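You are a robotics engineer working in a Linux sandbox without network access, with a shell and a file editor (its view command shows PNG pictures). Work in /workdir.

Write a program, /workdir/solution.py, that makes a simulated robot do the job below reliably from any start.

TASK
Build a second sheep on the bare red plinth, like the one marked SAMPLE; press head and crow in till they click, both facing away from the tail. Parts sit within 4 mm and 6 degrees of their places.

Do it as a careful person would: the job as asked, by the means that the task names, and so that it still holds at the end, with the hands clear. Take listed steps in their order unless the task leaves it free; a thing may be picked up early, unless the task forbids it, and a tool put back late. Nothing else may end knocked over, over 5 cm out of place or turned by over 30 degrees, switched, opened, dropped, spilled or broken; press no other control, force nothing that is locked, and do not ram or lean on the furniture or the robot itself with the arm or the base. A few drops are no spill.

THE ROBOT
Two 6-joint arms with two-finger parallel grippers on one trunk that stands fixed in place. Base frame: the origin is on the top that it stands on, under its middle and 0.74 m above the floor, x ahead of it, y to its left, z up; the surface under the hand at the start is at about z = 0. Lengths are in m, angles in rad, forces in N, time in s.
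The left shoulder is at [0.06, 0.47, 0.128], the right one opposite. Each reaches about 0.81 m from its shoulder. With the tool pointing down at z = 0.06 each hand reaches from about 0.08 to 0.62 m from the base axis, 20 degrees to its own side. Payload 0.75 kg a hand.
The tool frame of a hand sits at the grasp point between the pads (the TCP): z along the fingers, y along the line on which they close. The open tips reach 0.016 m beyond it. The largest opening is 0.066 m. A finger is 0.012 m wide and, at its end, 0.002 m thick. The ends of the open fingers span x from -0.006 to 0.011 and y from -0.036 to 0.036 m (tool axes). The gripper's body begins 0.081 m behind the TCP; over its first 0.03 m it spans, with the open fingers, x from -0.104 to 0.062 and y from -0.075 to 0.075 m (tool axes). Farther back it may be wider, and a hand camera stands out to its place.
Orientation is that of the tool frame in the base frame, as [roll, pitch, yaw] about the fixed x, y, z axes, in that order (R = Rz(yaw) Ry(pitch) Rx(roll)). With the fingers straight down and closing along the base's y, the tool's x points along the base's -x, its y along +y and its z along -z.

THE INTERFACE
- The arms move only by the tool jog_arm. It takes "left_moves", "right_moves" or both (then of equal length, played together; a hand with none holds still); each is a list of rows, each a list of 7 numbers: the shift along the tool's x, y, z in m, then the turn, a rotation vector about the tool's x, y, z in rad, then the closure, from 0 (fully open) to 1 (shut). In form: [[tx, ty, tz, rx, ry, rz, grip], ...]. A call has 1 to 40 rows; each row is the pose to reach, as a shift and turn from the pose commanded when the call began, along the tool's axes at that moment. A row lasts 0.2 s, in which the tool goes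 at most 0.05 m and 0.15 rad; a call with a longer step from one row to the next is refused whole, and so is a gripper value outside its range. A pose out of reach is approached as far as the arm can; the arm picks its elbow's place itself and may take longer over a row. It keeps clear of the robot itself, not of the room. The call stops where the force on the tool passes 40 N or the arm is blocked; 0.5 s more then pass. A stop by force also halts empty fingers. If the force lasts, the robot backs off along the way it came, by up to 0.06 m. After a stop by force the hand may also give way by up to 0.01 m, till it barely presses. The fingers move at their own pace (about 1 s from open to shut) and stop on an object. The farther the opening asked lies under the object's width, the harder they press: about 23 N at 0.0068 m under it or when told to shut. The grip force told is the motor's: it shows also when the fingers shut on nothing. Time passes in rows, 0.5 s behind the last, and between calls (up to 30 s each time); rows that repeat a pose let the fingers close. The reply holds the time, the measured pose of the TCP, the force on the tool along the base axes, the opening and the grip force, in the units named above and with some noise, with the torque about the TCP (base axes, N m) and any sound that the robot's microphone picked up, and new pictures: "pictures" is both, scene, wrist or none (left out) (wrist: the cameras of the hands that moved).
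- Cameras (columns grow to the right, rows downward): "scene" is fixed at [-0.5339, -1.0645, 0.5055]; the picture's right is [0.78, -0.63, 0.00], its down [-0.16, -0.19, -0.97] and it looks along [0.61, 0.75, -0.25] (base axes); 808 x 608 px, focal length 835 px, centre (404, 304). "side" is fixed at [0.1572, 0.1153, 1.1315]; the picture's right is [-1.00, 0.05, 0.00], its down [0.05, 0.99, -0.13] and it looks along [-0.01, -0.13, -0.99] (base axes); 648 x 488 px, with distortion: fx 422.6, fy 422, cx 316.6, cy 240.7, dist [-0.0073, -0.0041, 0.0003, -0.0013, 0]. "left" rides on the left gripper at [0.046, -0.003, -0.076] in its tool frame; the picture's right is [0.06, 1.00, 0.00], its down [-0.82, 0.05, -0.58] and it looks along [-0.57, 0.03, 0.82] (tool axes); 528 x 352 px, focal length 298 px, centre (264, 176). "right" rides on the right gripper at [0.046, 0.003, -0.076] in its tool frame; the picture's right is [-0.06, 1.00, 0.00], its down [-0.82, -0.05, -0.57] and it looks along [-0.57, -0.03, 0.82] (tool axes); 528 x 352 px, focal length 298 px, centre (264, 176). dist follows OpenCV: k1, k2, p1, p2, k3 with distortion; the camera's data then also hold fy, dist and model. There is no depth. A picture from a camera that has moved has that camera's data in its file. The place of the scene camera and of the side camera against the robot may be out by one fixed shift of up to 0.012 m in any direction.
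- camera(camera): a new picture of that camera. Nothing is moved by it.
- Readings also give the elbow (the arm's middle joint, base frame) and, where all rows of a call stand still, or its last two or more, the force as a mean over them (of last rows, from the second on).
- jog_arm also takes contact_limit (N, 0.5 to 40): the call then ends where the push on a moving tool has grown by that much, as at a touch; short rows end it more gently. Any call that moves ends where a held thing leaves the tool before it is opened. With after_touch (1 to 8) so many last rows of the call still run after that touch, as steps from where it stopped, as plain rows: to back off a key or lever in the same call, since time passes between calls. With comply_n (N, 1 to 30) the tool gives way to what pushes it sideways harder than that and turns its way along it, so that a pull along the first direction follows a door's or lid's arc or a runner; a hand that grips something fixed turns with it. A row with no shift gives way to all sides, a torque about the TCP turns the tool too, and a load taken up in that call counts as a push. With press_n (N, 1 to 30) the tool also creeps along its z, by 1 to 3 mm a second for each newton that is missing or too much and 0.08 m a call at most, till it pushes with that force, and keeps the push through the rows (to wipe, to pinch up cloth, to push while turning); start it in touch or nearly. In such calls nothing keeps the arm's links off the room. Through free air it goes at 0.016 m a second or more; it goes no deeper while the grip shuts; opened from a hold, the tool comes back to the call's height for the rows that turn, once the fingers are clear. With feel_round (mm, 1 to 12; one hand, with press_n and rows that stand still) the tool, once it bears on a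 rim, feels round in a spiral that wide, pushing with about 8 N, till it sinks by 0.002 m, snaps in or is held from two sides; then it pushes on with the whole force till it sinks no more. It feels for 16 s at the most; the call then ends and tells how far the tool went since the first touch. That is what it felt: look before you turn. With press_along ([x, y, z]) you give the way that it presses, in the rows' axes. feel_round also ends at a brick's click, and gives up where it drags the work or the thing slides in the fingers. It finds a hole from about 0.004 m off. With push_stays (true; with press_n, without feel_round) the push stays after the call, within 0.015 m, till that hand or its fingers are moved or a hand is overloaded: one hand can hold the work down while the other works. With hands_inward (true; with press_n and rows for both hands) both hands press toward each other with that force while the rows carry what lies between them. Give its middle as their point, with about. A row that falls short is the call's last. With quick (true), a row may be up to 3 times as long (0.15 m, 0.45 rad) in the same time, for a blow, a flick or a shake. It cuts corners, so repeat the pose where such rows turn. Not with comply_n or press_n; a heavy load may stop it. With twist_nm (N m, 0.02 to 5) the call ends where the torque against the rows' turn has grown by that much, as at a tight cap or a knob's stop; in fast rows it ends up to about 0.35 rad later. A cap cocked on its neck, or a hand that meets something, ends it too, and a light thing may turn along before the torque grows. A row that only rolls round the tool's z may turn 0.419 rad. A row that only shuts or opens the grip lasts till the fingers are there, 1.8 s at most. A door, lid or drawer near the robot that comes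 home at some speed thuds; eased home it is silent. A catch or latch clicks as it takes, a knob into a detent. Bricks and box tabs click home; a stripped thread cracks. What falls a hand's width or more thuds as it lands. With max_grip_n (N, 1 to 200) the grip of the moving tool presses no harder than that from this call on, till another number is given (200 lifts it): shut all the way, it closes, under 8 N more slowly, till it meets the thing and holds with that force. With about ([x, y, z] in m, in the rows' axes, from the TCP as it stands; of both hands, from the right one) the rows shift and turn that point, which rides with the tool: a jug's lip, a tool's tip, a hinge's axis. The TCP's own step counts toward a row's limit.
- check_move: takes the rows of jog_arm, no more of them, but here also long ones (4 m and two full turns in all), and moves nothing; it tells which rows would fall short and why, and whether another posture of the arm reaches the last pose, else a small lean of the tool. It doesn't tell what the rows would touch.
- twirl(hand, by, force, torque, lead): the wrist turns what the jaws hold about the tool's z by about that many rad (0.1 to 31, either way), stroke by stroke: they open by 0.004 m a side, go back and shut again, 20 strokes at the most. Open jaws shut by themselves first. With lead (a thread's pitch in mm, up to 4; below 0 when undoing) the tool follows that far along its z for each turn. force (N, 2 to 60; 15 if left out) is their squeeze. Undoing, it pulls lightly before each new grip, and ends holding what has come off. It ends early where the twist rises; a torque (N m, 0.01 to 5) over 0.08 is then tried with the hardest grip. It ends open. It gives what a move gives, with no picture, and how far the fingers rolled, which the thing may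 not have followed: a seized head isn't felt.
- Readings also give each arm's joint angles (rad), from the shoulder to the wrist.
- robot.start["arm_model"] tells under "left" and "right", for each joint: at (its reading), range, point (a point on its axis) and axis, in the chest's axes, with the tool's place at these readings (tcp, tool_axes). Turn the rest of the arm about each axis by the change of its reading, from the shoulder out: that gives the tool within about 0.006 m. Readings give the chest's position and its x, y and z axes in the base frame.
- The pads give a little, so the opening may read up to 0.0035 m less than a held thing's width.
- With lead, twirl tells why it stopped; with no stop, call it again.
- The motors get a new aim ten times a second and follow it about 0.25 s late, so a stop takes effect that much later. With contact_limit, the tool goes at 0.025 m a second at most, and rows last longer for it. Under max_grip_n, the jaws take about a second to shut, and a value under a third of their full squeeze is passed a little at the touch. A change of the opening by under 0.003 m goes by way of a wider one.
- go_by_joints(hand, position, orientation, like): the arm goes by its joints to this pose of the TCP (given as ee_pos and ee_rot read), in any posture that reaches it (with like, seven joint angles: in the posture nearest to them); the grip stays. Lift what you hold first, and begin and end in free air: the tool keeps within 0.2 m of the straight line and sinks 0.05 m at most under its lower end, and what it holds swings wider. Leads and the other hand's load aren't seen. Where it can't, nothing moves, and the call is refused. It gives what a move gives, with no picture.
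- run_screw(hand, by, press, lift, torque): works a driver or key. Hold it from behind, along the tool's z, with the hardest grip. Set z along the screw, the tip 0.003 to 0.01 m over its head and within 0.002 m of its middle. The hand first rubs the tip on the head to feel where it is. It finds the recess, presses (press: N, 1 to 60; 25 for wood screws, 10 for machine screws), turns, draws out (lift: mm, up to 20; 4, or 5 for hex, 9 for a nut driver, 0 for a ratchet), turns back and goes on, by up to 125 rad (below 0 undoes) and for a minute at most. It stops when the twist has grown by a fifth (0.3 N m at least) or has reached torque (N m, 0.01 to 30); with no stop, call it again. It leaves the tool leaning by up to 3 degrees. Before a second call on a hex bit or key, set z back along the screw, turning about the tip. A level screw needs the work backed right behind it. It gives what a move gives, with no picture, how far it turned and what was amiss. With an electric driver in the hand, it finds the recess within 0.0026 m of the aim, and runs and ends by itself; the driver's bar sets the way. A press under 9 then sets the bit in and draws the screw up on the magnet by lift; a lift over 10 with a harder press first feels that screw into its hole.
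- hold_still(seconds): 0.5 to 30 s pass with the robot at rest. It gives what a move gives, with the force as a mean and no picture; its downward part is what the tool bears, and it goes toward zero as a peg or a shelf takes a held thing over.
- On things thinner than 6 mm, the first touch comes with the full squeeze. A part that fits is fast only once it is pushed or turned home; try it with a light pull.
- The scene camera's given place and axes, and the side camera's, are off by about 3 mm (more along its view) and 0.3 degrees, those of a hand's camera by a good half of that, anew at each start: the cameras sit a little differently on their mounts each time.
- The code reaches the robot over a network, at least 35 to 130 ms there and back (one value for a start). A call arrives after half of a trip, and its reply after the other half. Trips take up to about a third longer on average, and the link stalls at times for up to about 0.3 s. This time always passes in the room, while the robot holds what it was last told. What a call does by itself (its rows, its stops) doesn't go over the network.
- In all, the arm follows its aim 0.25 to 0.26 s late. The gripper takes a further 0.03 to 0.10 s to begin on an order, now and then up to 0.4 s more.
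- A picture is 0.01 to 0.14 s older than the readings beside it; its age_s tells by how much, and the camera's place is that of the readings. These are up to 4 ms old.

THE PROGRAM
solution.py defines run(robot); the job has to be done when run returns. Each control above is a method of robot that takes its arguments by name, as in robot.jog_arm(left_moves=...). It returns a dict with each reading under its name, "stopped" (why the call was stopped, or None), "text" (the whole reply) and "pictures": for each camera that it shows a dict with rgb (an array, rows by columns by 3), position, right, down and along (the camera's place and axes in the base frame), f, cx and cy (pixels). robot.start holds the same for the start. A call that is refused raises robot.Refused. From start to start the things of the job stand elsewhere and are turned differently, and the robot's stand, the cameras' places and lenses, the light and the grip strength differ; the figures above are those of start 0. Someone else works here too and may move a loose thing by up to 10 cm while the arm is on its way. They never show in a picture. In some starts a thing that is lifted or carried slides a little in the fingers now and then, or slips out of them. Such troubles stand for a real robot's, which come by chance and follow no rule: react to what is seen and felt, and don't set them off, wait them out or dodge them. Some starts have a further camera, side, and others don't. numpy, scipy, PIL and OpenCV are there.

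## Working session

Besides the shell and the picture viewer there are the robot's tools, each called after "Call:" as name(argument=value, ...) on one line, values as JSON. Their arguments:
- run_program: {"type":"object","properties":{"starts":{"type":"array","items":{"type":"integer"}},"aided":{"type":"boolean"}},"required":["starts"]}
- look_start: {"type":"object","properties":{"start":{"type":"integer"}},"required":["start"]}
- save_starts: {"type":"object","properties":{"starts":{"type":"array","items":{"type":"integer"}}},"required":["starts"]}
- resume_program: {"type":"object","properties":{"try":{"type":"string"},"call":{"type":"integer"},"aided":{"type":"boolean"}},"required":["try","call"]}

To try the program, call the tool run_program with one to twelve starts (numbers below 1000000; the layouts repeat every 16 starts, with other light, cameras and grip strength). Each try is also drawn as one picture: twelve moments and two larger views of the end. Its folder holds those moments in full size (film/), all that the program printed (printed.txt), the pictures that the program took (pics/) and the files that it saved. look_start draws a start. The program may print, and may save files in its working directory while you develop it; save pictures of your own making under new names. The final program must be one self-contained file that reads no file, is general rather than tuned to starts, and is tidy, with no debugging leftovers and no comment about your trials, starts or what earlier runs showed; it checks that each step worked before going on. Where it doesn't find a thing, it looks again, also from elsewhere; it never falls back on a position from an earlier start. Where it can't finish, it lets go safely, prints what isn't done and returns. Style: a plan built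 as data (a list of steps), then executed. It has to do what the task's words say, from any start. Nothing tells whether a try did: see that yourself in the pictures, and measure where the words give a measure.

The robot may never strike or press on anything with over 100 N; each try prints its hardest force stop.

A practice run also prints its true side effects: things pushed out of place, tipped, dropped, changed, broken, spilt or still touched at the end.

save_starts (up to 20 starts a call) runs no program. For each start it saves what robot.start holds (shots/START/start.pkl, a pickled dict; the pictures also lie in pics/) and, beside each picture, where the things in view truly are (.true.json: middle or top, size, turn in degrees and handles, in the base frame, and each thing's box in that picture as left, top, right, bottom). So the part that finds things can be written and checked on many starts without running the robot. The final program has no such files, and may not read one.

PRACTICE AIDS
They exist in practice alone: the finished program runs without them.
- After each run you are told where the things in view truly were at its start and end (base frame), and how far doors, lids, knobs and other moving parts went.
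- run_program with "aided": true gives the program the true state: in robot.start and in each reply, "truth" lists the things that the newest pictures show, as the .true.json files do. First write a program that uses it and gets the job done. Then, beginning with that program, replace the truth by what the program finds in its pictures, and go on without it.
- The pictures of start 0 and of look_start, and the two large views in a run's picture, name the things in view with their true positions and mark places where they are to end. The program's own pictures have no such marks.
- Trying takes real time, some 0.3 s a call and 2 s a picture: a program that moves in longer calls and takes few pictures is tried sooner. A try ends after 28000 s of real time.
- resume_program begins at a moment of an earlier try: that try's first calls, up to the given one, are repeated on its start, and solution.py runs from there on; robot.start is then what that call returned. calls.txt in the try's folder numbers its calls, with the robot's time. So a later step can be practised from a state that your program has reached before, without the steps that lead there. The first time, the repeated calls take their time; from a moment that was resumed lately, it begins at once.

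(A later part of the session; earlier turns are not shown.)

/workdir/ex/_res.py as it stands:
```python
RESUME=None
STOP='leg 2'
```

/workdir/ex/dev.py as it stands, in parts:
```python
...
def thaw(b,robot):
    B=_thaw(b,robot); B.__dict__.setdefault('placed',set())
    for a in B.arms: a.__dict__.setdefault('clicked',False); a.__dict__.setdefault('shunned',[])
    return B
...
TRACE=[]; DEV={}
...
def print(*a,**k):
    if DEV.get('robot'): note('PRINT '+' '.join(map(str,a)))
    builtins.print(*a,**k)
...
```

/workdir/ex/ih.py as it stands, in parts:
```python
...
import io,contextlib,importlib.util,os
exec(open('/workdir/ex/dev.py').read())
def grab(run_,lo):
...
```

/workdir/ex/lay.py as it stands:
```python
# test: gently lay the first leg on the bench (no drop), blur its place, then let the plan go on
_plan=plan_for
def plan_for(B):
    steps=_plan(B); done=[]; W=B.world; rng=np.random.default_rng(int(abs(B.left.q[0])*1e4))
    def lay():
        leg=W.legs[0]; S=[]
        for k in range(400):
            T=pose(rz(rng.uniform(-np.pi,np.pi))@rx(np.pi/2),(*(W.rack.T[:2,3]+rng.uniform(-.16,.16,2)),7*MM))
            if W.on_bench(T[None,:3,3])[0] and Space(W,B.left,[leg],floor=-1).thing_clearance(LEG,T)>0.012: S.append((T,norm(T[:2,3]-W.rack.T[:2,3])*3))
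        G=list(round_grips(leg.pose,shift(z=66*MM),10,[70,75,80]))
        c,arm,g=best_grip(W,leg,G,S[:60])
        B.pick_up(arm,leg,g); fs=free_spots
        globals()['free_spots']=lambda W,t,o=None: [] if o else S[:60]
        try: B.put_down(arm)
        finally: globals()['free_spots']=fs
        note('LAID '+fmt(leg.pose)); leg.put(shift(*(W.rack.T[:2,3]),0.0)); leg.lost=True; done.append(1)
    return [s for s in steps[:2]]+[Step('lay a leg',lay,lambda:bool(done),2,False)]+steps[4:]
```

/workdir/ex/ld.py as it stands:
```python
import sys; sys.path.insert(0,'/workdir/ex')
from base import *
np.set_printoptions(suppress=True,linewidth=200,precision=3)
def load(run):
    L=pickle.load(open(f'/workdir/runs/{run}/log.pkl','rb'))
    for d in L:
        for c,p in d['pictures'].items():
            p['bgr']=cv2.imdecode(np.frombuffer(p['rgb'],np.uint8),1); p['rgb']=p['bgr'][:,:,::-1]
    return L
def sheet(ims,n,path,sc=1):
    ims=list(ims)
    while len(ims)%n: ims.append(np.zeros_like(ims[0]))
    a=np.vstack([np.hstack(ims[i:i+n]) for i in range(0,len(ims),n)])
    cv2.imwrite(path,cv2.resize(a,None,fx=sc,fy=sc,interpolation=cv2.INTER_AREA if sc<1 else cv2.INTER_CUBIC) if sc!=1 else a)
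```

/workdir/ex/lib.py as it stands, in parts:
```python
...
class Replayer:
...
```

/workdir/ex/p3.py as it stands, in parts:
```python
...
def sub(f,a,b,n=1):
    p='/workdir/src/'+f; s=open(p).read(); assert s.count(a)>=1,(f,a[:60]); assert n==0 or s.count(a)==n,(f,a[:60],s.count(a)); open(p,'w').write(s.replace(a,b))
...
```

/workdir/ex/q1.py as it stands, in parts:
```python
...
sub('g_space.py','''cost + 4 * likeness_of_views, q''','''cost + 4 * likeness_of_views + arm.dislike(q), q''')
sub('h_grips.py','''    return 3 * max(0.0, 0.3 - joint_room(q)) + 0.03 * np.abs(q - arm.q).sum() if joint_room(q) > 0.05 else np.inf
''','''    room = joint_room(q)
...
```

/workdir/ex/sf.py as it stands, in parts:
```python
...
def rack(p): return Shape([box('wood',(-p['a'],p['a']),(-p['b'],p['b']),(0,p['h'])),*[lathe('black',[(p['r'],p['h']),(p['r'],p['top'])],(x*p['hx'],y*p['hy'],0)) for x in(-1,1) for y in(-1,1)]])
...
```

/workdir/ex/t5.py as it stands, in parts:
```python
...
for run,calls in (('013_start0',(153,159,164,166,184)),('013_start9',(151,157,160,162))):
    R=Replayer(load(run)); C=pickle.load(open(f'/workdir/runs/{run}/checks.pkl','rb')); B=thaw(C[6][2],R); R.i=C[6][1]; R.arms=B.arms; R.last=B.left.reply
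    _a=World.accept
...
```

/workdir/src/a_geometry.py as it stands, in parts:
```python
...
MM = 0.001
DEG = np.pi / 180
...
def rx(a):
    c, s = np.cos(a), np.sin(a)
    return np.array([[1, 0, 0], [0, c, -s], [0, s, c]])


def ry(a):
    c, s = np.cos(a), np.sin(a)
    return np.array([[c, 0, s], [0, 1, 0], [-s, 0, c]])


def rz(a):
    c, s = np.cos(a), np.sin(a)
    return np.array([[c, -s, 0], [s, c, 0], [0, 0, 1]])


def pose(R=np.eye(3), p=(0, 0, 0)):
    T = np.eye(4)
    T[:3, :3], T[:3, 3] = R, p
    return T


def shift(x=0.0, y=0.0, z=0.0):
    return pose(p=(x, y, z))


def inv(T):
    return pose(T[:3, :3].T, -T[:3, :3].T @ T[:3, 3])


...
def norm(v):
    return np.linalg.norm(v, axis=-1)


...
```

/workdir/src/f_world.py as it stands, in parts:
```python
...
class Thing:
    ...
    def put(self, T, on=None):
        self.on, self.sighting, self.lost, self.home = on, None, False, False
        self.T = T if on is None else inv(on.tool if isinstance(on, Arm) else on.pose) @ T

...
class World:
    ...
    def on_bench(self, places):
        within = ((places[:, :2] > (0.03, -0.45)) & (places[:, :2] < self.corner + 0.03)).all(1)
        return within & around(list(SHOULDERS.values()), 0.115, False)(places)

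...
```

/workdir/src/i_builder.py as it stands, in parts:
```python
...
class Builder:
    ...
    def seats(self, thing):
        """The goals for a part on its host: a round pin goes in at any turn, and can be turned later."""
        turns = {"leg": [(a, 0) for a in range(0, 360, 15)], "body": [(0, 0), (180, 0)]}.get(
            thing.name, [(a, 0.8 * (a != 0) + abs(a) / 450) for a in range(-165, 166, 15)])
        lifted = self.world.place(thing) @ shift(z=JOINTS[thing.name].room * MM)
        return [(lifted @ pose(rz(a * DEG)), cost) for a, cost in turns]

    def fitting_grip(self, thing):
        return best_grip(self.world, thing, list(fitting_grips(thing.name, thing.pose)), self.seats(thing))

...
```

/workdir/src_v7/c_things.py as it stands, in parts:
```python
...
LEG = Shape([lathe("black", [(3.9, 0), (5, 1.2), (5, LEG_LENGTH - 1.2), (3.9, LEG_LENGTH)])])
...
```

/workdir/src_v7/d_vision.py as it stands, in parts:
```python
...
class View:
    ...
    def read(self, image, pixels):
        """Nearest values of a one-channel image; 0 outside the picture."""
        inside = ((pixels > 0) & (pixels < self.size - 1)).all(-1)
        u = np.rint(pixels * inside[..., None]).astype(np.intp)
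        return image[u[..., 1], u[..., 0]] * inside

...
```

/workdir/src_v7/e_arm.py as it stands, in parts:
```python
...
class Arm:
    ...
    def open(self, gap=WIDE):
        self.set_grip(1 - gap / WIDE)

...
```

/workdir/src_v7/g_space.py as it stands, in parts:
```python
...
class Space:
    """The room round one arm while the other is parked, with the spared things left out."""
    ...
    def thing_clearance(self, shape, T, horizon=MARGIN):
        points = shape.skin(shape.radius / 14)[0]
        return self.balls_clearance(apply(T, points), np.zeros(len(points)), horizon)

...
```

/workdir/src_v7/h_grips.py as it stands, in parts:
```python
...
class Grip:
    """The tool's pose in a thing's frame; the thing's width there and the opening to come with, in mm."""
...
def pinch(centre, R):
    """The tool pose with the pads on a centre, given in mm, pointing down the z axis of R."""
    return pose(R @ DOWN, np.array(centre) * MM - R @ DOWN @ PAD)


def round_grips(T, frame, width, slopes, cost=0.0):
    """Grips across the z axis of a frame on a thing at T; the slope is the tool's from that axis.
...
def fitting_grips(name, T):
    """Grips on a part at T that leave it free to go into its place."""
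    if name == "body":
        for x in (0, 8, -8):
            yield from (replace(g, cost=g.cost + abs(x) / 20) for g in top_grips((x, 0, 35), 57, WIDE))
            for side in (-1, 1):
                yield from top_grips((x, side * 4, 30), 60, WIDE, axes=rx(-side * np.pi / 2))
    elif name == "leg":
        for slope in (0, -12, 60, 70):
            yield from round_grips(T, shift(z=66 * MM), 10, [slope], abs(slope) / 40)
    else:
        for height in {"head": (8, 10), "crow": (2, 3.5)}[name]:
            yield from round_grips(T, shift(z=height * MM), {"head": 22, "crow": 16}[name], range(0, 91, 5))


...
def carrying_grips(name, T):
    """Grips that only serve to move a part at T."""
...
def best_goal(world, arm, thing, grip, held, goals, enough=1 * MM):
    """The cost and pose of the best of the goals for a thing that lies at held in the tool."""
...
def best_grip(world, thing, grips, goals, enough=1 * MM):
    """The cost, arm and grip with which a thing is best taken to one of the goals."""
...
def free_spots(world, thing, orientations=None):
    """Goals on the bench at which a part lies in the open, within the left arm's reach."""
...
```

Call:
run_program(starts=[0,2,3,7,9,14], aided=true)

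```text
start 0: the program ran to its end; ended at 26 s after 19 calls; force stops 0; side effects: none; picture: runs/022_start0/film.png
truly, at the start (base frame, m): red drilled plinth middle [0.322, 0.173, 0.02], turned 179.0 degrees; black dowel leg middle [0.199, 0.366, 0.048], turned -90.0 degrees; black dowel leg middle [0.251, 0.366, 0.048], turned -90.0 degrees; black dowel leg middle [0.199, 0.314, 0.048], turned -90.0 degrees; black dowel leg middle [0.251, 0.314, 0.048], turned -90.0 degrees; woolly sheep body middle [0.4, 0.369, 0.03], turned -97.0 degrees; black sheep head middle [0.103, -0.097, 0.012], turned -7.0 degrees; wooden crow middle [0.149, 0.069, 0.009], turned 65.0 degrees; cracked chimney middle [0.265, -0.405, 0.062], turned -90.0 degrees; yellow acorn finial middle [0.317, -0.25, 0.175], turned -90.0 degrees; yellow acorn finial middle [0.224, -0.304, 0.175], turned -90.0 degrees; scrap tray middle [0.275, -0.54, 0.015], turned -90.0 degrees; leaflet middle [0.584, -0.33, 0.133], turned -90.0 degrees; round lantern roof middle [0.255, -0.25, 0.189], turned -90.0 degrees; white chimney middle [0.255, -0.25, 0.086], turned -90.0 degrees; black candle lantern middle [0.255, -0.25, 0.084], turned -90.0 degrees
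truly, at the end (base frame, m): red drilled plinth middle [0.322, 0.173, 0.02], turned 179.0 degrees; black dowel leg middle [0.199, 0.366, 0.048], turned -90.0 degrees; black dowel leg middle [0.251, 0.366, 0.048], turned -90.0 degrees; black dowel leg middle [0.199, 0.314, 0.048], turned -90.0 degrees; black dowel leg middle [0.251, 0.314, 0.048], turned -90.0 degrees; woolly sheep body middle [0.4, 0.369, 0.03], turned -97.0 degrees; black sheep head middle [0.103, -0.097, 0.012], turned -7.0 degrees; wooden crow middle [0.149, 0.069, 0.009], turned 65.0 degrees; yellow acorn finial middle [0.224, -0.196, 0.175], turned -90.0 degrees; round lantern roof middle [0.255, -0.25, 0.189], turned -90.0 degrees; yellow acorn finial middle [0.317, -0.25, 0.175], turned -90.0 degrees; yellow acorn finial middle [0.224, -0.304, 0.175], turned -90.0 degrees; cracked chimney middle [0.265, -0.405, 0.062], turned -90.0 degrees; white chimney middle [0.255, -0.25, 0.086], turned -90.0 degrees; scrap tray middle [0.275, -0.54, 0.015], turned -90.0 degrees; black candle lantern middle [0.255, -0.25, 0.084], turned -90.0 degrees
FAILED AttributeError("'NoneType' object has no attribute 'open'")
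wall 35

start 2: the program ran to its end; ended at 72 s after 41 calls; force stops 0; side effects: none; picture: runs/022_start2/film.png
truly, at the start (base frame, m): red drilled plinth middle [0.37, 0.083, 0.02], turned -177.0 degrees; black dowel leg middle [0.249, 0.266, 0.048], turned -90.0 degrees; black dowel leg middle [0.301, 0.266, 0.048], turned -90.0 degrees; black dowel leg middle [0.249, 0.214, 0.048], turned -90.0 degrees; black dowel leg middle [0.301, 0.214, 0.048], turned -90.0 degrees; woolly sheep body middle [0.502, 0.234, 0.03], turned -42.0 degrees; black sheep head middle [0.21, 0.058, 0.012], turned -26.0 degrees; wooden crow middle [0.449, -0.064, 0.009], turned -97.0 degrees; yellow acorn finial middle [0.367, -0.35, 0.175], turned -90.0 degrees; yellow acorn finial middle [0.274, -0.404, 0.175], turned -90.0 degrees; round lantern roof middle [0.305, -0.35, 0.189], turned -90.0 degrees; cracked chimney middle [0.315, -0.505, 0.062], turned -90.0 degrees; white chimney middle [0.305, -0.35, 0.086], turned -90.0 degrees; yellow acorn finial middle [0.274, -0.296, 0.175], turned -90.0 degrees; black candle lantern middle [0.305, -0.35, 0.084], turned -90.0 degrees; leaflet middle [0.634, -0.43, 0.133], turned -90.0 degrees
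truly, at the end (base frame, m): red drilled plinth middle [0.37, 0.083, 0.02], turned -177.0 degrees; black dowel leg middle [0.249, 0.266, 0.048], turned -90.0 degrees; black dowel leg middle [0.301, 0.266, 0.048], turned -90.0 degrees; black dowel leg middle [0.249, 0.214, 0.048], turned -90.0 degrees; black dowel leg middle [0.301, 0.214, 0.048], turned -90.0 degrees; woolly sheep body middle [0.502, 0.234, 0.03], turned -42.0 degrees; black sheep head middle [0.21, 0.058, 0.012], turned -26.0 degrees; wooden crow middle [0.449, -0.064, 0.009], turned -97.0 degrees; yellow acorn finial middle [0.274, -0.296, 0.175], turned -90.0 degrees; round lantern roof middle [0.305, -0.35, 0.189], turned -90.0 degrees; yellow acorn finial middle [0.367, -0.35, 0.175], turned -90.0 degrees; yellow acorn finial middle [0.274, -0.404, 0.175], turned -90.0 degrees; white chimney middle [0.305, -0.35, 0.086], turned -90.0 degrees; black candle lantern middle [0.305, -0.35, 0.084], turned -90.0 degrees; cracked chimney middle [0.315, -0.505, 0.062], turned -90.0 degrees; leaflet middle [0.634, -0.43, 0.133], turned -90.0 degrees
FAILED AttributeError("'NoneType' object has no attribute 'open'")
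wall 85

start 3: the program ran to its end; ended at 38 s after 24 calls; force stops 0; side effects: none; picture: runs/022_start3/film.png
truly, at the start (base frame, m): red drilled plinth middle [0.398, 0.064, 0.02], turned -44.0 degrees; black dowel leg middle [0.249, 0.266, 0.048], turned -90.0 degrees; black dowel leg middle [0.301, 0.266, 0.048], turned -90.0 degrees; black dowel leg middle [0.249, 0.214, 0.048], turned -90.0 degrees; black dowel leg middle [0.301, 0.214, 0.048], turned -90.0 degrees; woolly sheep body middle [0.398, 0.27, 0.03], turned 107.0 degrees; black sheep head middle [0.21, 0.097, 0.012], turned 33.0 degrees; wooden crow middle [0.412, -0.205, 0.009], turned 135.0 degrees; yellow acorn finial middle [0.367, -0.35, 0.175], turned -90.0 degrees; yellow acorn finial middle [0.274, -0.404, 0.175], turned -90.0 degrees; round lantern roof middle [0.305, -0.35, 0.189], turned -90.0 degrees; cracked chimney middle [0.315, -0.505, 0.062], turned -90.0 degrees; white chimney middle [0.305, -0.35, 0.086], turned -90.0 degrees; yellow acorn finial middle [0.274, -0.296, 0.175], turned -90.0 degrees; black candle lantern middle [0.305, -0.35, 0.084], turned -90.0 degrees; leaflet middle [0.634, -0.43, 0.133], turned -90.0 degrees
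truly, at the end (base frame, m): red drilled plinth middle [0.398, 0.064, 0.02], turned -44.0 degrees; black dowel leg middle [0.249, 0.266, 0.048], turned -90.0 degrees; black dowel leg middle [0.301, 0.266, 0.048], turned -90.0 degrees; black dowel leg middle [0.249, 0.214, 0.048], turned -90.0 degrees; black dowel leg middle [0.301, 0.214, 0.048], turned -90.0 degrees; woolly sheep body middle [0.398, 0.27, 0.03], turned 107.0 degrees; black sheep head middle [0.21, 0.097, 0.012], turned 33.0 degrees; wooden crow middle [0.412, -0.205, 0.009], turned 135.0 degrees; yellow acorn finial middle [0.367, -0.35, 0.175], turned -90.0 degrees; yellow acorn finial middle [0.274, -0.296, 0.175], turned -90.0 degrees; round lantern roof middle [0.305, -0.35, 0.189], turned -90.0 degrees; yellow acorn finial middle [0.274, -0.404, 0.175], turned -90.0 degrees; white chimney middle [0.305, -0.35, 0.086], turned -90.0 degrees; black candle lantern middle [0.305, -0.35, 0.084], turned -90.0 degrees; leaflet middle [0.634, -0.43, 0.133], turned -90.0 degrees; cracked chimney middle [0.315, -0.505, 0.062], turned -90.0 degrees
FAILED AttributeError("'NoneType' object has no attribute 'open'")
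wall 52

start 7: the program ran to its end; ended at 44 s after 26 calls; force stops 0; side effects: none; picture: runs/022_start7/film.png
truly, at the start (base frame, m): red drilled plinth middle [0.386, 0.063, 0.02], turned 101.0 degrees; black dowel leg middle [0.249, 0.316, 0.048], turned -90.0 degrees; black dowel leg middle [0.301, 0.316, 0.048], turned -90.0 degrees; black dowel leg middle [0.249, 0.264, 0.048], turned -90.0 degrees; black dowel leg middle [0.301, 0.264, 0.048], turned -90.0 degrees; woolly sheep body middle [0.233, 0.144, 0.03], turned 90.0 degrees; black sheep head middle [0.197, -0.073, 0.012], turned 120.0 degrees; wooden crow middle [0.466, -0.07, 0.009], turned 167.0 degrees; yellow acorn finial middle [0.274, -0.246, 0.175], turned -90.0 degrees; round lantern roof middle [0.305, -0.3, 0.189], turned -90.0 degrees; finished sample sheep middle [0.546, 0.095, 0.097], turned -87.0 degrees; white chimney middle [0.305, -0.3, 0.086], turned -90.0 degrees; black candle lantern middle [0.305, -0.3, 0.084], turned -90.0 degrees
truly, at the end (base frame, m): red drilled plinth middle [0.386, 0.063, 0.02], turned 101.0 degrees; black dowel leg middle [0.249, 0.316, 0.048], turned -90.0 degrees; black dowel leg middle [0.301, 0.316, 0.048], turned -90.0 degrees; black dowel leg middle [0.249, 0.264, 0.048], turned -90.0 degrees; black dowel leg middle [0.301, 0.264, 0.048], turned -90.0 degrees; woolly sheep body middle [0.233, 0.144, 0.03], turned 90.0 degrees; black sheep head middle [0.197, -0.073, 0.012], turned 120.0 degrees; wooden crow middle [0.466, -0.07, 0.009], turned 167.0 degrees; yellow acorn finial middle [0.274, -0.246, 0.175], turned -90.0 degrees; round lantern roof middle [0.305, -0.3, 0.189], turned -90.0 degrees;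 white chimney middle [0.305, -0.3, 0.086], turned -90.0 degrees; black candle lantern middle [0.305, -0.3, 0.084], turned -90.0 degrees
FAILED AttributeError("'NoneType' object has no attribute 'open'")
wall 59

start 9: the program ran to its end; ended at 41 s after 26 calls; force stops 0; side effects: none; picture: runs/022_start9/film.png
truly, at the start (base frame, m): red drilled plinth middle [0.227, 0.066, 0.02], turned 176.0 degrees; black dowel leg middle [0.249, 0.316, 0.048], turned -90.0 degrees; black dowel leg middle [0.301, 0.316, 0.048], turned -90.0 degrees; black dowel leg middle [0.249, 0.264, 0.048], turned -90.0 degrees; black dowel leg middle [0.301, 0.264, 0.048], turned -90.0 degrees; woolly sheep body middle [0.435, 0.203, 0.03], turned -60.0 degrees; black sheep head middle [0.204, 0.249, 0.012], turned 144.0 degrees; wooden crow middle [0.212, -0.077, 0.008], turned 63.0 degrees; cracked chimney middle [0.315, -0.455, 0.062], turned -90.0 degrees; yellow acorn finial middle [0.274, -0.354, 0.175], turned -90.0 degrees; yellow acorn finial middle [0.367, -0.3, 0.175], turned -90.0 degrees; round lantern roof middle [0.305, -0.3, 0.189], turned -90.0 degrees; white chimney middle [0.305, -0.3, 0.086], turned -90.0 degrees; scrap tray middle [0.325, -0.59, 0.015], turned -90.0 degrees; yellow acorn finial middle [0.274, -0.246, 0.175], turned -90.0 degrees; black candle lantern middle [0.305, -0.3, 0.084], turned -90.0 degrees
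truly, at the end (base frame, m): red drilled plinth middle [0.227, 0.066, 0.02], turned 176.0 degrees; black dowel leg middle [0.249, 0.316, 0.048], turned -90.0 degrees; black dowel leg middle [0.301, 0.316, 0.048], turned -90.0 degrees; black dowel leg middle [0.249, 0.264, 0.048], turned -90.0 degrees; black dowel leg middle [0.301, 0.264, 0.048], turned -90.0 degrees; woolly sheep body middle [0.435, 0.203, 0.03], turned -60.0 degrees; black sheep head middle [0.204, 0.249, 0.012], turned 144.0 degrees; wooden crow middle [0.212, -0.077, 0.008], turned 63.0 degrees; yellow acorn finial middle [0.274, -0.246, 0.175], turned -90.0 degrees; round lantern roof middle [0.305, -0.3, 0.189], turned -90.0 degrees; yellow acorn finial middle [0.274, -0.354, 0.175], turned -90.0 degrees; yellow acorn finial middle [0.367, -0.3, 0.175], turned -90.0 degrees; white chimney middle [0.305, -0.3, 0.086], turned -90.0 degrees; black candle lantern middle [0.305, -0.3, 0.084], turned -90.0 degrees; cracked chimney middle [0.315, -0.455, 0.062], turned -90.0 degrees
FAILED AttributeError("'NoneType' object has no attribute 'open'")
wall 49

start 14: the program ran to its end; ended at 99 s after 54 calls; force stops 0; side effects: none; picture: runs/022_start14/film.png
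truly, at the start (base frame, m): red drilled plinth middle [0.133, 0.256, 0.02], turned 82.0 degrees; black dowel leg middle [0.249, 0.366, 0.048], turned -90.0 degrees; black dowel leg middle [0.301, 0.366, 0.048], turned -90.0 degrees; black dowel leg middle [0.249, 0.314, 0.048], turned -90.0 degrees; black dowel leg middle [0.301, 0.314, 0.048], turned -90.0 degrees; woolly sheep body middle [0.423, 0.208, 0.03], turned 54.0 degrees; black sheep head middle [0.186, 0.037, 0.012], turned 45.0 degrees; wooden crow middle [0.303, -0.109, 0.009], turned -18.0 degrees; cracked chimney middle [0.315, -0.405, 0.062], turned -90.0 degrees; yellow acorn finial middle [0.274, -0.304, 0.175], turned -90.0 degrees; scrap tray middle [0.325, -0.54, 0.015], turned -90.0 degrees; yellow acorn finial middle [0.367, -0.25, 0.175], turned -90.0 degrees; round lantern roof middle [0.305, -0.25, 0.189], turned -90.0 degrees; white chimney middle [0.305, -0.25, 0.086], turned -90.0 degrees; leaflet middle [0.634, -0.33, 0.133], turned -90.0 degrees; black candle lantern middle [0.305, -0.25, 0.084], turned -90.0 degrees
truly, at the end (base frame, m): red drilled plinth middle [0.133, 0.256, 0.02], turned 82.0 degrees; black dowel leg middle [0.249, 0.366, 0.048], turned -90.0 degrees; black dowel leg middle [0.301, 0.366, 0.048], turned -90.0 degrees; black dowel leg middle [0.249, 0.314, 0.048], turned -90.0 degrees; black dowel leg middle [0.301, 0.314, 0.048], turned -90.0 degrees; woolly sheep body middle [0.423, 0.208, 0.03], turned 54.0 degrees; black sheep head middle [0.186, 0.037, 0.012], turned 45.0 degrees; wooden crow middle [0.303, -0.109, 0.009], turned -18.0 degrees; yellow acorn finial middle [0.367, -0.25, 0.175], turned -90.0 degrees; yellow acorn finial middle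 [0.274, -0.304, 0.175], turned -90.0 degrees; leaflet middle [0.634, -0.33, 0.133], turned -90.0 degrees; round lantern roof middle [0.305, -0.25, 0.189], turned -90.0 degrees; cracked chimney middle [0.315, -0.405, 0.062], turned -90.0 degrees; white chimney middle [0.305, -0.25, 0.086], turned -90.0 degrees; yellow acorn finial middle [0.274, -0.196, 0.175], turned -90.0 degrees; scrap tray middle [0.325, -0.54, 0.015], turned -90.0 degrees
FAILED AttributeError("'NoneType' object has no attribute 'open'")
wall 118
```

```bash
cd /workdir/ex; sed -i 's/\[70,75,80\]/[50,55,60,65]/' lay.py; cat > lt.py <<'E'
from lib import *
exec(open('/workdir/ex/dev.py').read())
for run in sys.argv[1:]:
    L=load(run); R=DEV['robot']=Replayer(L); C=pickle.load(open(f'/workdir/runs/{run}/checks.pkl','rb'))
    B=thaw(C[2][2],R); W=B.world; rng=np.random.default_rng(1); leg=W.legs[0]; S=[]
    for k in range(400):
        T=pose(rz(rng.uniform(-np.pi,np.pi))@rx(np.pi/2),(*(W.rack.T[:2,3]+rng.uniform(-.16,.16,2)),7*MM))
        if W.on_bench(T[None,:3,3])[0] and Space(W,B.left,[leg],floor=-1).thing_clearance(LEG,T)>0.012: S.append((T,norm(T[:2,3]-W.rack.T[:2,3])*3))
    G=list(round_grips(leg.pose,shift(z=66*MM),10,[50,55,60,65]))
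    c,arm,g=best_grip(W,leg,G,S[:60]); builtins.print(run,len(S),TRACE[-1])
    for T,_ in S[:4]:
        leg.put(shift(z=-2*MM)@T); c,arm,g=B.fitting_grip(leg); builtins.print('   ',(leg.middle/MM).round(),TRACE[-1])
        if not arm:
            best_grip(W,leg,list(carrying_grips('leg',leg.pose)),free_spots(W,leg)); builtins.print('       carry',TRACE[-1])
E
OMP_NUM_THREADS=1 timeout 560 python lt.py 022_start0 022_start2 022_start7
```

```text
022_start0 144 c0 grip leg 1.9s NONE
    [300. 395.   5.] c0 grip leg 1.9s NONE
    [ 97. 274.   5.] c0 grip leg 1.9s NONE
       carry c0 grip leg 1.3s left cost 1.90 w10/19 at [ 0.  3. 41.] slope 80 tilt 10
    [307. 395.   5.] c0 grip leg 1.3s left cost 1.90 w10/19 at [ 0.  3. 41.] slope 80 tilt 10
    [301. 483.   5.] c0 grip leg 1.3s left cost 1.90 w10/19 at [ 0.  3. 41.] slope 80 tilt 10
       carry c0 grip leg 0.8s left cost 1.89 w10/19 at [ 0.  3. 40.] slope 90 tilt 0
022_start2 193 c0 grip leg 3.2s left cost 2.74 w10/19 at [-0.  3. 67.] slope 65 tilt 65
    [347. 294.   5.] c0 grip leg 3.2s left cost 2.74 w10/19 at [-0.  3. 67.] slope 65 tilt 65
    [144. 173.   5.] c0 grip leg 3.2s left cost 2.74 w10/19 at [-0.  3. 67.] slope 65 tilt 65
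    [158. 334.   5.] c0 grip leg 3.2s left cost 2.74 w10/19 at [-0.  3. 67.] slope 65 tilt 65
       carry c0 grip leg 1.6s left cost 2.78 w10/19 at [ 0.  3. 39.] slope 110 tilt 20
    [229. 388.   5.] c0 grip leg 1.6s left cost 2.78 w10/19 at [ 0.  3. 39.] slope 110 tilt 20
       carry c0 grip leg 1.0s left cost 1.91 w10/19 at [ 0.  3. 39.] slope 100 tilt 10
022_start7 190 c0 grip leg 5.3s left cost 2.55 w10/19 at [-0.  3. 67.] slope 65 tilt 65
    [349. 337.   5.] c0 grip leg 5.3s left cost 2.55 w10/19 at [-0.  3. 67.] slope 65 tilt 65
    [332. 203.   5.] c0 grip leg 5.3s left cost 2.55 w10/19 at [-0.  3. 67.] slope 65 tilt 65
       carry c0 grip leg 2.1s left cost 1.57 w10/19 at [ 0.  3. 40.] slope 90 tilt 0
    [146. 216.   5.] c0 grip leg 2.1s left cost 1.57 w10/19 at [ 0.  3. 40.] slope 90 tilt 0
    [231. 432.   5.] c0 grip leg 2.1s left cost 1.57 w10/19 at [ 0.  3. 40.] slope 90 tilt 0
       carry c0 grip leg 0.9s left cost 2.05 w10/19 at [ 0.  3. 39.] slope 100 tilt 10
```

```bash
cd /workdir/ex; cat > lt2.py <<'E'
from lib import *
exec(open('/workdir/ex/dev.py').read())
for run in sys.argv[1:]:
    L=load(run); R=DEV['robot']=Replayer(L); C=pickle.load(open(f'/workdir/runs/{run}/checks.pkl','rb')); out=run
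    for k in C:
        if C[k][1].startswith('put leg'):
            B=thaw(C[k][2],R); W=B.world; leg=W.legs[int(C[k][1][8])-1]; leg.put(shift(.3,.4,.5)); out+=' |'
            for slope in (45,50,60,70):
                best=np.inf
                for arm in B.arms:
                    g=Grip(shift(z=66*MM)@pinch((0,0,0),ry(slope*DEG)),10,19)
                    best=min(best,best_goal(W,arm,leg,g,inv(g.T),B.seats(leg))[0])
                out+=f' {best:.1f}'
    builtins.print(out,flush=True)
E
(OMP_NUM_THREADS=1 timeout 560 python lt2.py 021_start{38,56,62,64,66,67} > ../v/f1.txt & OMP_NUM_THREADS=1 timeout 560 python lt2.py 021_start{68,69,71,73} 020_start{58,59,60,61,63,49} > ../v/f2.txt; wait); cat ../v/f1.txt ../v/f2.txt
```

```text
021_start38 | 0.1 0.1 0.1 inf | 0.1 0.1 0.1 1.7 | 0.1 0.1 0.1 1.1 | 0.1 0.1 0.1 1.5
021_start56 | 0.1 0.1 0.1 0.8 | 0.1 0.1 0.1 inf | 0.1 0.1 0.1 1.8 | 0.1 0.1 0.1 2.0
021_start62 | 0.1 0.1 0.1 inf | 0.1 0.1 0.1 inf | 0.0 0.1 0.1 1.4 | 0.1 0.1 0.1 1.6
021_start64 | 0.1 0.1 0.1 1.2 | 0.1 0.1 0.1 inf | 0.1 0.1 0.1 1.1 | 0.1 0.1 0.1 1.7
021_start66 | 0.1 0.1 0.1 inf | 0.1 0.1 0.2 inf | 0.1 0.1 0.1 1.6 | 0.1 0.1 0.2 1.6
021_start67 | 0.1 0.1 0.1 inf | 0.1 0.1 0.1 1.9 | 0.1 0.1 0.1 inf | 0.1 0.1 0.1 1.3
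021_start68 | 0.1 0.1 0.1 inf | 0.1 0.2 0.2 1.8 | 0.1 0.1 0.1 1.4 | 0.1 0.1 0.1 1.4
021_start69 | 0.1 0.1 0.1 1.4 | 0.1 0.1 0.1 inf | 0.1 0.1 0.1 inf | 0.1 0.1 0.2 inf
021_start71 | 0.1 0.1 0.1 inf | 0.1 0.1 0.1 1.3 | 0.1 0.1 0.1 1.3 | 0.1 0.1 0.1 1.1
021_start73 | 0.1 0.1 0.2 1.8 | 0.1 0.1 0.2 1.9 | 0.1 0.1 0.1 inf | 0.1 0.1 0.2 inf
020_start58 | 0.1 0.1 0.1 inf | 0.1 0.2 0.2 inf | 0.1 0.1 0.1 1.5 | 0.2 0.2 0.2 inf
020_start59 | 0.1 0.1 0.1 1.9 | 0.1 0.1 0.1 1.5 | 0.1 0.1 0.1 inf | 0.1 0.1 0.1 1.5
020_start60 | 0.1 0.1 0.1 inf | 0.1 0.1 0.1 inf | 0.0 0.0 0.1 1.6 | 0.1 0.1 0.1 inf
020_start61 | 0.1 0.1 0.1 inf | 0.1 0.1 0.2 1.7 | 0.1 0.1 0.1 1.3 | 0.1 0.1 0.1 1.2
020_start63 | 0.1 0.1 0.2 inf | 0.2 0.2 0.2 inf | 0.1 0.1 0.1 inf | 0.2 0.2 0.2 1.6
020_start49 | 0.1 0.1 0.1 inf | 0.1 0.1 0.1 1.9 | 0.0 0.1 0.1 inf | 0.1 0.1 0.1 1.7
```

```bash
cd /workdir/ex; python - <<'E'
from p3 import *
sub('h_grips.py','for slope in (0, -12, 60, 70):','for slope in (0, -12, 50, 60, 68):')
s=open('lay.py').read()
s=s.replace("        c,arm,g=best_grip(W,leg,G,S[:60])\n","        c,arm,g=best_grip(W,leg,G,S[:60],-1*MM)\n        if not arm: raise SystemExit\n").replace('rx(np.pi/2),(*(W.rack.T[:2,3]+rng.uniform(-.16,.16,2)),7*MM)','rx(np.pi/2),(*(W.rack.T[:2,3]+rng.uniform(-.16,.16,2)),8.5*MM)')
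open('lay.py','w').write(s)
E
cd ..; python build.py ex/dev.py ex/_res.py ex/lay.py
```

```text
2181 lines
```

Call:
run_program(starts=[2,3,7,9,12], aided=true)

```text
start 2: the program ran to its end; ended at 37 s after 24 calls; force stops 0; side effects: none; picture: runs/023_start2/film.png
truly, at the start (base frame, m): red drilled plinth middle [0.37, 0.083, 0.02], turned -177.0 degrees; black dowel leg middle [0.249, 0.266, 0.048], turned -90.0 degrees; black dowel leg middle [0.301, 0.266, 0.048], turned -90.0 degrees; black dowel leg middle [0.249, 0.214, 0.048], turned -90.0 degrees; black dowel leg middle [0.301, 0.214, 0.048], turned -90.0 degrees; woolly sheep body middle [0.502, 0.234, 0.03], turned -42.0 degrees; black sheep head middle [0.21, 0.058, 0.012], turned -26.0 degrees; wooden crow middle [0.449, -0.064, 0.009], turned -97.0 degrees; yellow acorn finial middle [0.367, -0.35, 0.175], turned -90.0 degrees; yellow acorn finial middle [0.274, -0.404, 0.175], turned -90.0 degrees; round lantern roof middle [0.305, -0.35, 0.189], turned -90.0 degrees; cracked chimney middle [0.315, -0.505, 0.062], turned -90.0 degrees; white chimney middle [0.305, -0.35, 0.086], turned -90.0 degrees; yellow acorn finial middle [0.274, -0.296, 0.175], turned -90.0 degrees; black candle lantern middle [0.305, -0.35, 0.084], turned -90.0 degrees; leaflet middle [0.634, -0.43, 0.133], turned -90.0 degrees
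truly, at the end (base frame, m): red drilled plinth middle [0.37, 0.083, 0.02], turned -177.0 degrees; black dowel leg middle [0.249, 0.266, 0.048], turned -90.0 degrees; black dowel leg middle [0.301, 0.266, 0.048], turned -90.0 degrees; black dowel leg middle [0.249, 0.214, 0.048], turned -90.0 degrees; black dowel leg middle [0.301, 0.214, 0.048], turned -90.0 degrees; woolly sheep body middle [0.502, 0.234, 0.03], turned -42.0 degrees; black sheep head middle [0.21, 0.058, 0.012], turned -26.0 degrees; wooden crow middle [0.449, -0.064, 0.009], turned -97.0 degrees; yellow acorn finial middle [0.367, -0.35, 0.175], turned -90.0 degrees; yellow acorn finial middle [0.274, -0.296, 0.175], turned -90.0 degrees; round lantern roof middle [0.305, -0.35, 0.189], turned -90.0 degrees; yellow acorn finial middle [0.274, -0.404, 0.175], turned -90.0 degrees; white chimney middle [0.305, -0.35, 0.086], turned -90.0 degrees; black candle lantern middle [0.305, -0.35, 0.084], turned -90.0 degrees; leaflet middle [0.634, -0.43, 0.133], turned -90.0 degrees; finished sample sheep middle [0.544, 0.004, 0.097], turned -91.0 degrees
wall 50

start 3: the program ran to its end; ended at 161 s after 105 calls; force stops 0; side effects: none; picture: runs/023_start3/film.png
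truly, at the start (base frame, m): red drilled plinth middle [0.398, 0.064, 0.02], turned -44.0 degrees; black dowel leg middle [0.249, 0.266, 0.048], turned -90.0 degrees; black dowel leg middle [0.301, 0.266, 0.048], turned -90.0 degrees; black dowel leg middle [0.249, 0.214, 0.048], turned -90.0 degrees; black dowel leg middle [0.301, 0.214, 0.048], turned -90.0 degrees; woolly sheep body middle [0.398, 0.27, 0.03], turned 107.0 degrees; black sheep head middle [0.21, 0.097, 0.012], turned 33.0 degrees; wooden crow middle [0.412, -0.205, 0.009], turned 135.0 degrees; yellow acorn finial middle [0.367, -0.35, 0.175], turned -90.0 degrees; yellow acorn finial middle [0.274, -0.404, 0.175], turned -90.0 degrees; round lantern roof middle [0.305, -0.35, 0.189], turned -90.0 degrees; cracked chimney middle [0.315, -0.505, 0.062], turned -90.0 degrees; white chimney middle [0.305, -0.35, 0.086], turned -90.0 degrees; yellow acorn finial middle [0.274, -0.296, 0.175], turned -90.0 degrees; black candle lantern middle [0.305, -0.35, 0.084], turned -90.0 degrees; leaflet middle [0.634, -0.43, 0.133], turned -90.0 degrees
truly, at the end (base frame, m): red drilled plinth middle [0.398, 0.064, 0.02], turned -44.0 degrees; black dowel leg middle [0.249, 0.266, 0.048], turned -90.0 degrees; black dowel leg middle [0.367, 0.077, 0.06], turned -80.0 degrees; black dowel leg middle [0.249, 0.214, 0.048], turned -90.0 degrees; black dowel leg middle [0.301, 0.214, 0.048], turned -90.0 degrees; woolly sheep body middle [0.398, 0.27, 0.03], turned 107.0 degrees; black sheep head middle [0.21, 0.097, 0.012], turned 33.0 degrees; wooden crow middle [0.412, -0.205, 0.009], turned 135.0 degrees; yellow acorn finial middle [0.274, -0.404, 0.175], turned -90.0 degrees; yellow acorn finial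 middle [0.367, -0.35, 0.175], turned -90.0 degrees; finished sample sheep middle [0.597, 0.087, 0.097], turned -101.0 degrees; round lantern roof middle [0.305, -0.35, 0.189], turned -90.0 degrees; yellow acorn finial middle [0.274, -0.296, 0.175], turned -90.0 degrees; cracked chimney middle [0.315, -0.505, 0.062], turned -90.0 degrees; white chimney middle [0.305, -0.35, 0.086], turned -90.0 degrees; black candle lantern middle [0.305, -0.35, 0.084], turned -90.0 degrees
wall 188

start 7: the program ran to its end; ended at 151 s after 100 calls; force stops 0; side effects: none; picture: runs/023_start7/film.png
truly, at the start (base frame, m): red drilled plinth middle [0.386, 0.063, 0.02], turned 101.0 degrees; black dowel leg middle [0.249, 0.316, 0.048], turned -90.0 degrees; black dowel leg middle [0.301, 0.316, 0.048], turned -90.0 degrees; black dowel leg middle [0.249, 0.264, 0.048], turned -90.0 degrees; black dowel leg middle [0.301, 0.264, 0.048], turned -90.0 degrees; woolly sheep body middle [0.233, 0.144, 0.03], turned 90.0 degrees; black sheep head middle [0.197, -0.073, 0.012], turned 120.0 degrees; wooden crow middle [0.466, -0.07, 0.009], turned 167.0 degrees; yellow acorn finial middle [0.274, -0.246, 0.175], turned -90.0 degrees; round lantern roof middle [0.305, -0.3, 0.189], turned -90.0 degrees; finished sample sheep middle [0.546, 0.095, 0.097], turned -87.0 degrees; white chimney middle [0.305, -0.3, 0.086], turned -90.0 degrees; black candle lantern middle [0.305, -0.3, 0.084], turned -90.0 degrees
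truly, at the end (base frame, m): red drilled plinth middle [0.386, 0.063, 0.02], turned 101.0 degrees; black dowel leg middle [0.368, 0.091, 0.06], turned 121.0 degrees; black dowel leg middle [0.301, 0.316, 0.048], turned -90.0 degrees; black dowel leg middle [0.249, 0.264, 0.048], turned -90.0 degrees; black dowel leg middle [0.301, 0.264, 0.048], turned -90.0 degrees; woolly sheep body middle [0.233, 0.144, 0.03], turned 90.0 degrees; black sheep head middle [0.197, -0.073, 0.012], turned 120.0 degrees; wooden crow middle [0.466, -0.07, 0.009], turned 167.0 degrees; finished sample sheep middle [0.546, 0.095, 0.097], turned -87.0 degrees; yellow acorn finial middle [0.367, -0.3, 0.175], turned -90.0 degrees; round lantern roof middle [0.305, -0.3, 0.189], turned -90.0 degrees; cracked chimney middle [0.315, -0.455, 0.062], turned -90.0 degrees; yellow acorn finial middle [0.274, -0.246, 0.175], turned -90.0 degrees; white chimney middle [0.305, -0.3, 0.086], turned -90.0 degrees; scrap tray middle [0.325, -0.59, 0.015], turned -90.0 degrees; black candle lantern middle [0.305, -0.3, 0.084], turned -90.0 degrees
put leg 1 in place: the leg swung in the fingers
wall 184

start 9: the program ran to its end; ended at 146 s after 99 calls; force stops 0; side effects: none; picture: runs/023_start9/film.png
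truly, at the start (base frame, m): red drilled plinth middle [0.227, 0.066, 0.02], turned 176.0 degrees; black dowel leg middle [0.249, 0.316, 0.048], turned -90.0 degrees; black dowel leg middle [0.301, 0.316, 0.048], turned -90.0 degrees; black dowel leg middle [0.249, 0.264, 0.048], turned -90.0 degrees; black dowel leg middle [0.301, 0.264, 0.048], turned -90.0 degrees; woolly sheep body middle [0.435, 0.203, 0.03], turned -60.0 degrees; black sheep head middle [0.204, 0.249, 0.012], turned 144.0 degrees; wooden crow middle [0.212, -0.077, 0.008], turned 63.0 degrees; cracked chimney middle [0.315, -0.455, 0.062], turned -90.0 degrees; yellow acorn finial middle [0.274, -0.354, 0.175], turned -90.0 degrees; yellow acorn finial middle [0.367, -0.3, 0.175], turned -90.0 degrees; round lantern roof middle [0.305, -0.3, 0.189], turned -90.0 degrees; white chimney middle [0.305, -0.3, 0.086], turned -90.0 degrees; scrap tray middle [0.325, -0.59, 0.015], turned -90.0 degrees; yellow acorn finial middle [0.274, -0.246, 0.175], turned -90.0 degrees; black candle lantern middle [0.305, -0.3, 0.084], turned -90.0 degrees
truly, at the end (base frame, m): red drilled plinth middle [0.227, 0.066, 0.02], turned 176.0 degrees; black dowel leg middle [0.249, 0.316, 0.048], turned -90.0 degrees; black dowel leg middle [0.259, 0.077, 0.06], turned -41.0 degrees; black dowel leg middle [0.249, 0.264, 0.048], turned -90.0 degrees; black dowel leg middle [0.301, 0.264, 0.048], turned -90.0 degrees; woolly sheep body middle [0.435, 0.203, 0.03], turned -60.0 degrees; black sheep head middle [0.204, 0.249, 0.012], turned 144.0 degrees; wooden crow middle [0.212, -0.077, 0.008], turned 63.0 degrees; yellow acorn finial middle [0.274, -0.354, 0.175], turned -90.0 degrees; yellow acorn finial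 middle [0.367, -0.3, 0.175], turned -90.0 degrees; round lantern roof middle [0.305, -0.3, 0.189], turned -90.0 degrees; cracked chimney middle [0.315, -0.455, 0.062], turned -90.0 degrees; yellow acorn finial middle [0.274, -0.246, 0.175], turned -90.0 degrees; white chimney middle [0.305, -0.3, 0.086], turned -90.0 degrees; scrap tray middle [0.325, -0.59, 0.015], turned -90.0 degrees; black candle lantern middle [0.305, -0.3, 0.084], turned -90.0 degrees
wall 174

start 12: the program ran to its end; ended at 273 s after 157 calls; force stops 0; side effects: none; picture: runs/023_start12/film.png
truly, at the start (base frame, m): red drilled plinth middle [0.413, 0.286, 0.02], turned 180.0 degrees; black dowel leg middle [0.249, 0.266, 0.048], turned -90.0 degrees; black dowel leg middle [0.301, 0.266, 0.048], turned -90.0 degrees; black dowel leg middle [0.249, 0.214, 0.048], turned -90.0 degrees; black dowel leg middle [0.301, 0.214, 0.048], turned -90.0 degrees; woolly sheep body middle [0.339, 0.023, 0.03], turned -71.0 degrees; black sheep head middle [0.312, -0.143, 0.041], turned -108.0 degrees; wooden crow middle [0.172, 0.134, 0.008], turned 94.0 degrees; yellow acorn finial middle [0.367, -0.35, 0.175], turned -90.0 degrees; yellow acorn finial middle [0.274, -0.404, 0.175], turned -90.0 degrees; round lantern roof middle [0.305, -0.35, 0.189], turned -90.0 degrees; cracked chimney middle [0.315, -0.505, 0.062], turned -90.0 degrees; white chimney middle [0.305, -0.35, 0.086], turned -90.0 degrees; yellow acorn finial middle [0.274, -0.296, 0.175], turned -90.0 degrees; black candle lantern middle [0.305, -0.35, 0.084], turned -90.0 degrees; leaflet middle [0.634, -0.43, 0.133], turned -90.0 degrees
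truly, at the end (base frame, m): red drilled plinth middle [0.413, 0.286, 0.02], turned 180.0 degrees; black dowel leg middle [0.249, 0.266, 0.048], turned -90.0 degrees; black dowel leg middle [0.444, 0.298, 0.06], turned -122.0 degrees; black dowel leg middle [0.249, 0.214, 0.048], turned -90.0 degrees; black dowel leg middle [0.301, 0.214, 0.048], turned -90.0 degrees; woolly sheep body middle [0.339, 0.023, 0.03], turned -71.0 degrees; black sheep head middle [0.312, -0.143, 0.041], turned -108.0 degrees; wooden crow middle [0.172, 0.134, 0.008], turned 94.0 degrees; yellow acorn finial middle [0.274, -0.404, 0.175], turned -90.0 degrees; yellow acorn finial middle [0.367, -0.35, 0.175], turned -90.0 degrees; round lantern roof middle [0.305, -0.35, 0.189], turned -90.0 degrees; yellow acorn finial middle [0.274, -0.296, 0.175], turned -90.0 degrees; cracked chimney middle [0.315, -0.505, 0.062], turned -90.0 degrees; white chimney middle [0.305, -0.35, 0.086], turned -90.0 degrees; black candle lantern middle [0.305, -0.35, 0.084], turned -90.0 degrees; scrap tray middle [0.325, -0.64, 0.015], turned -90.0 degrees
wall 347
```

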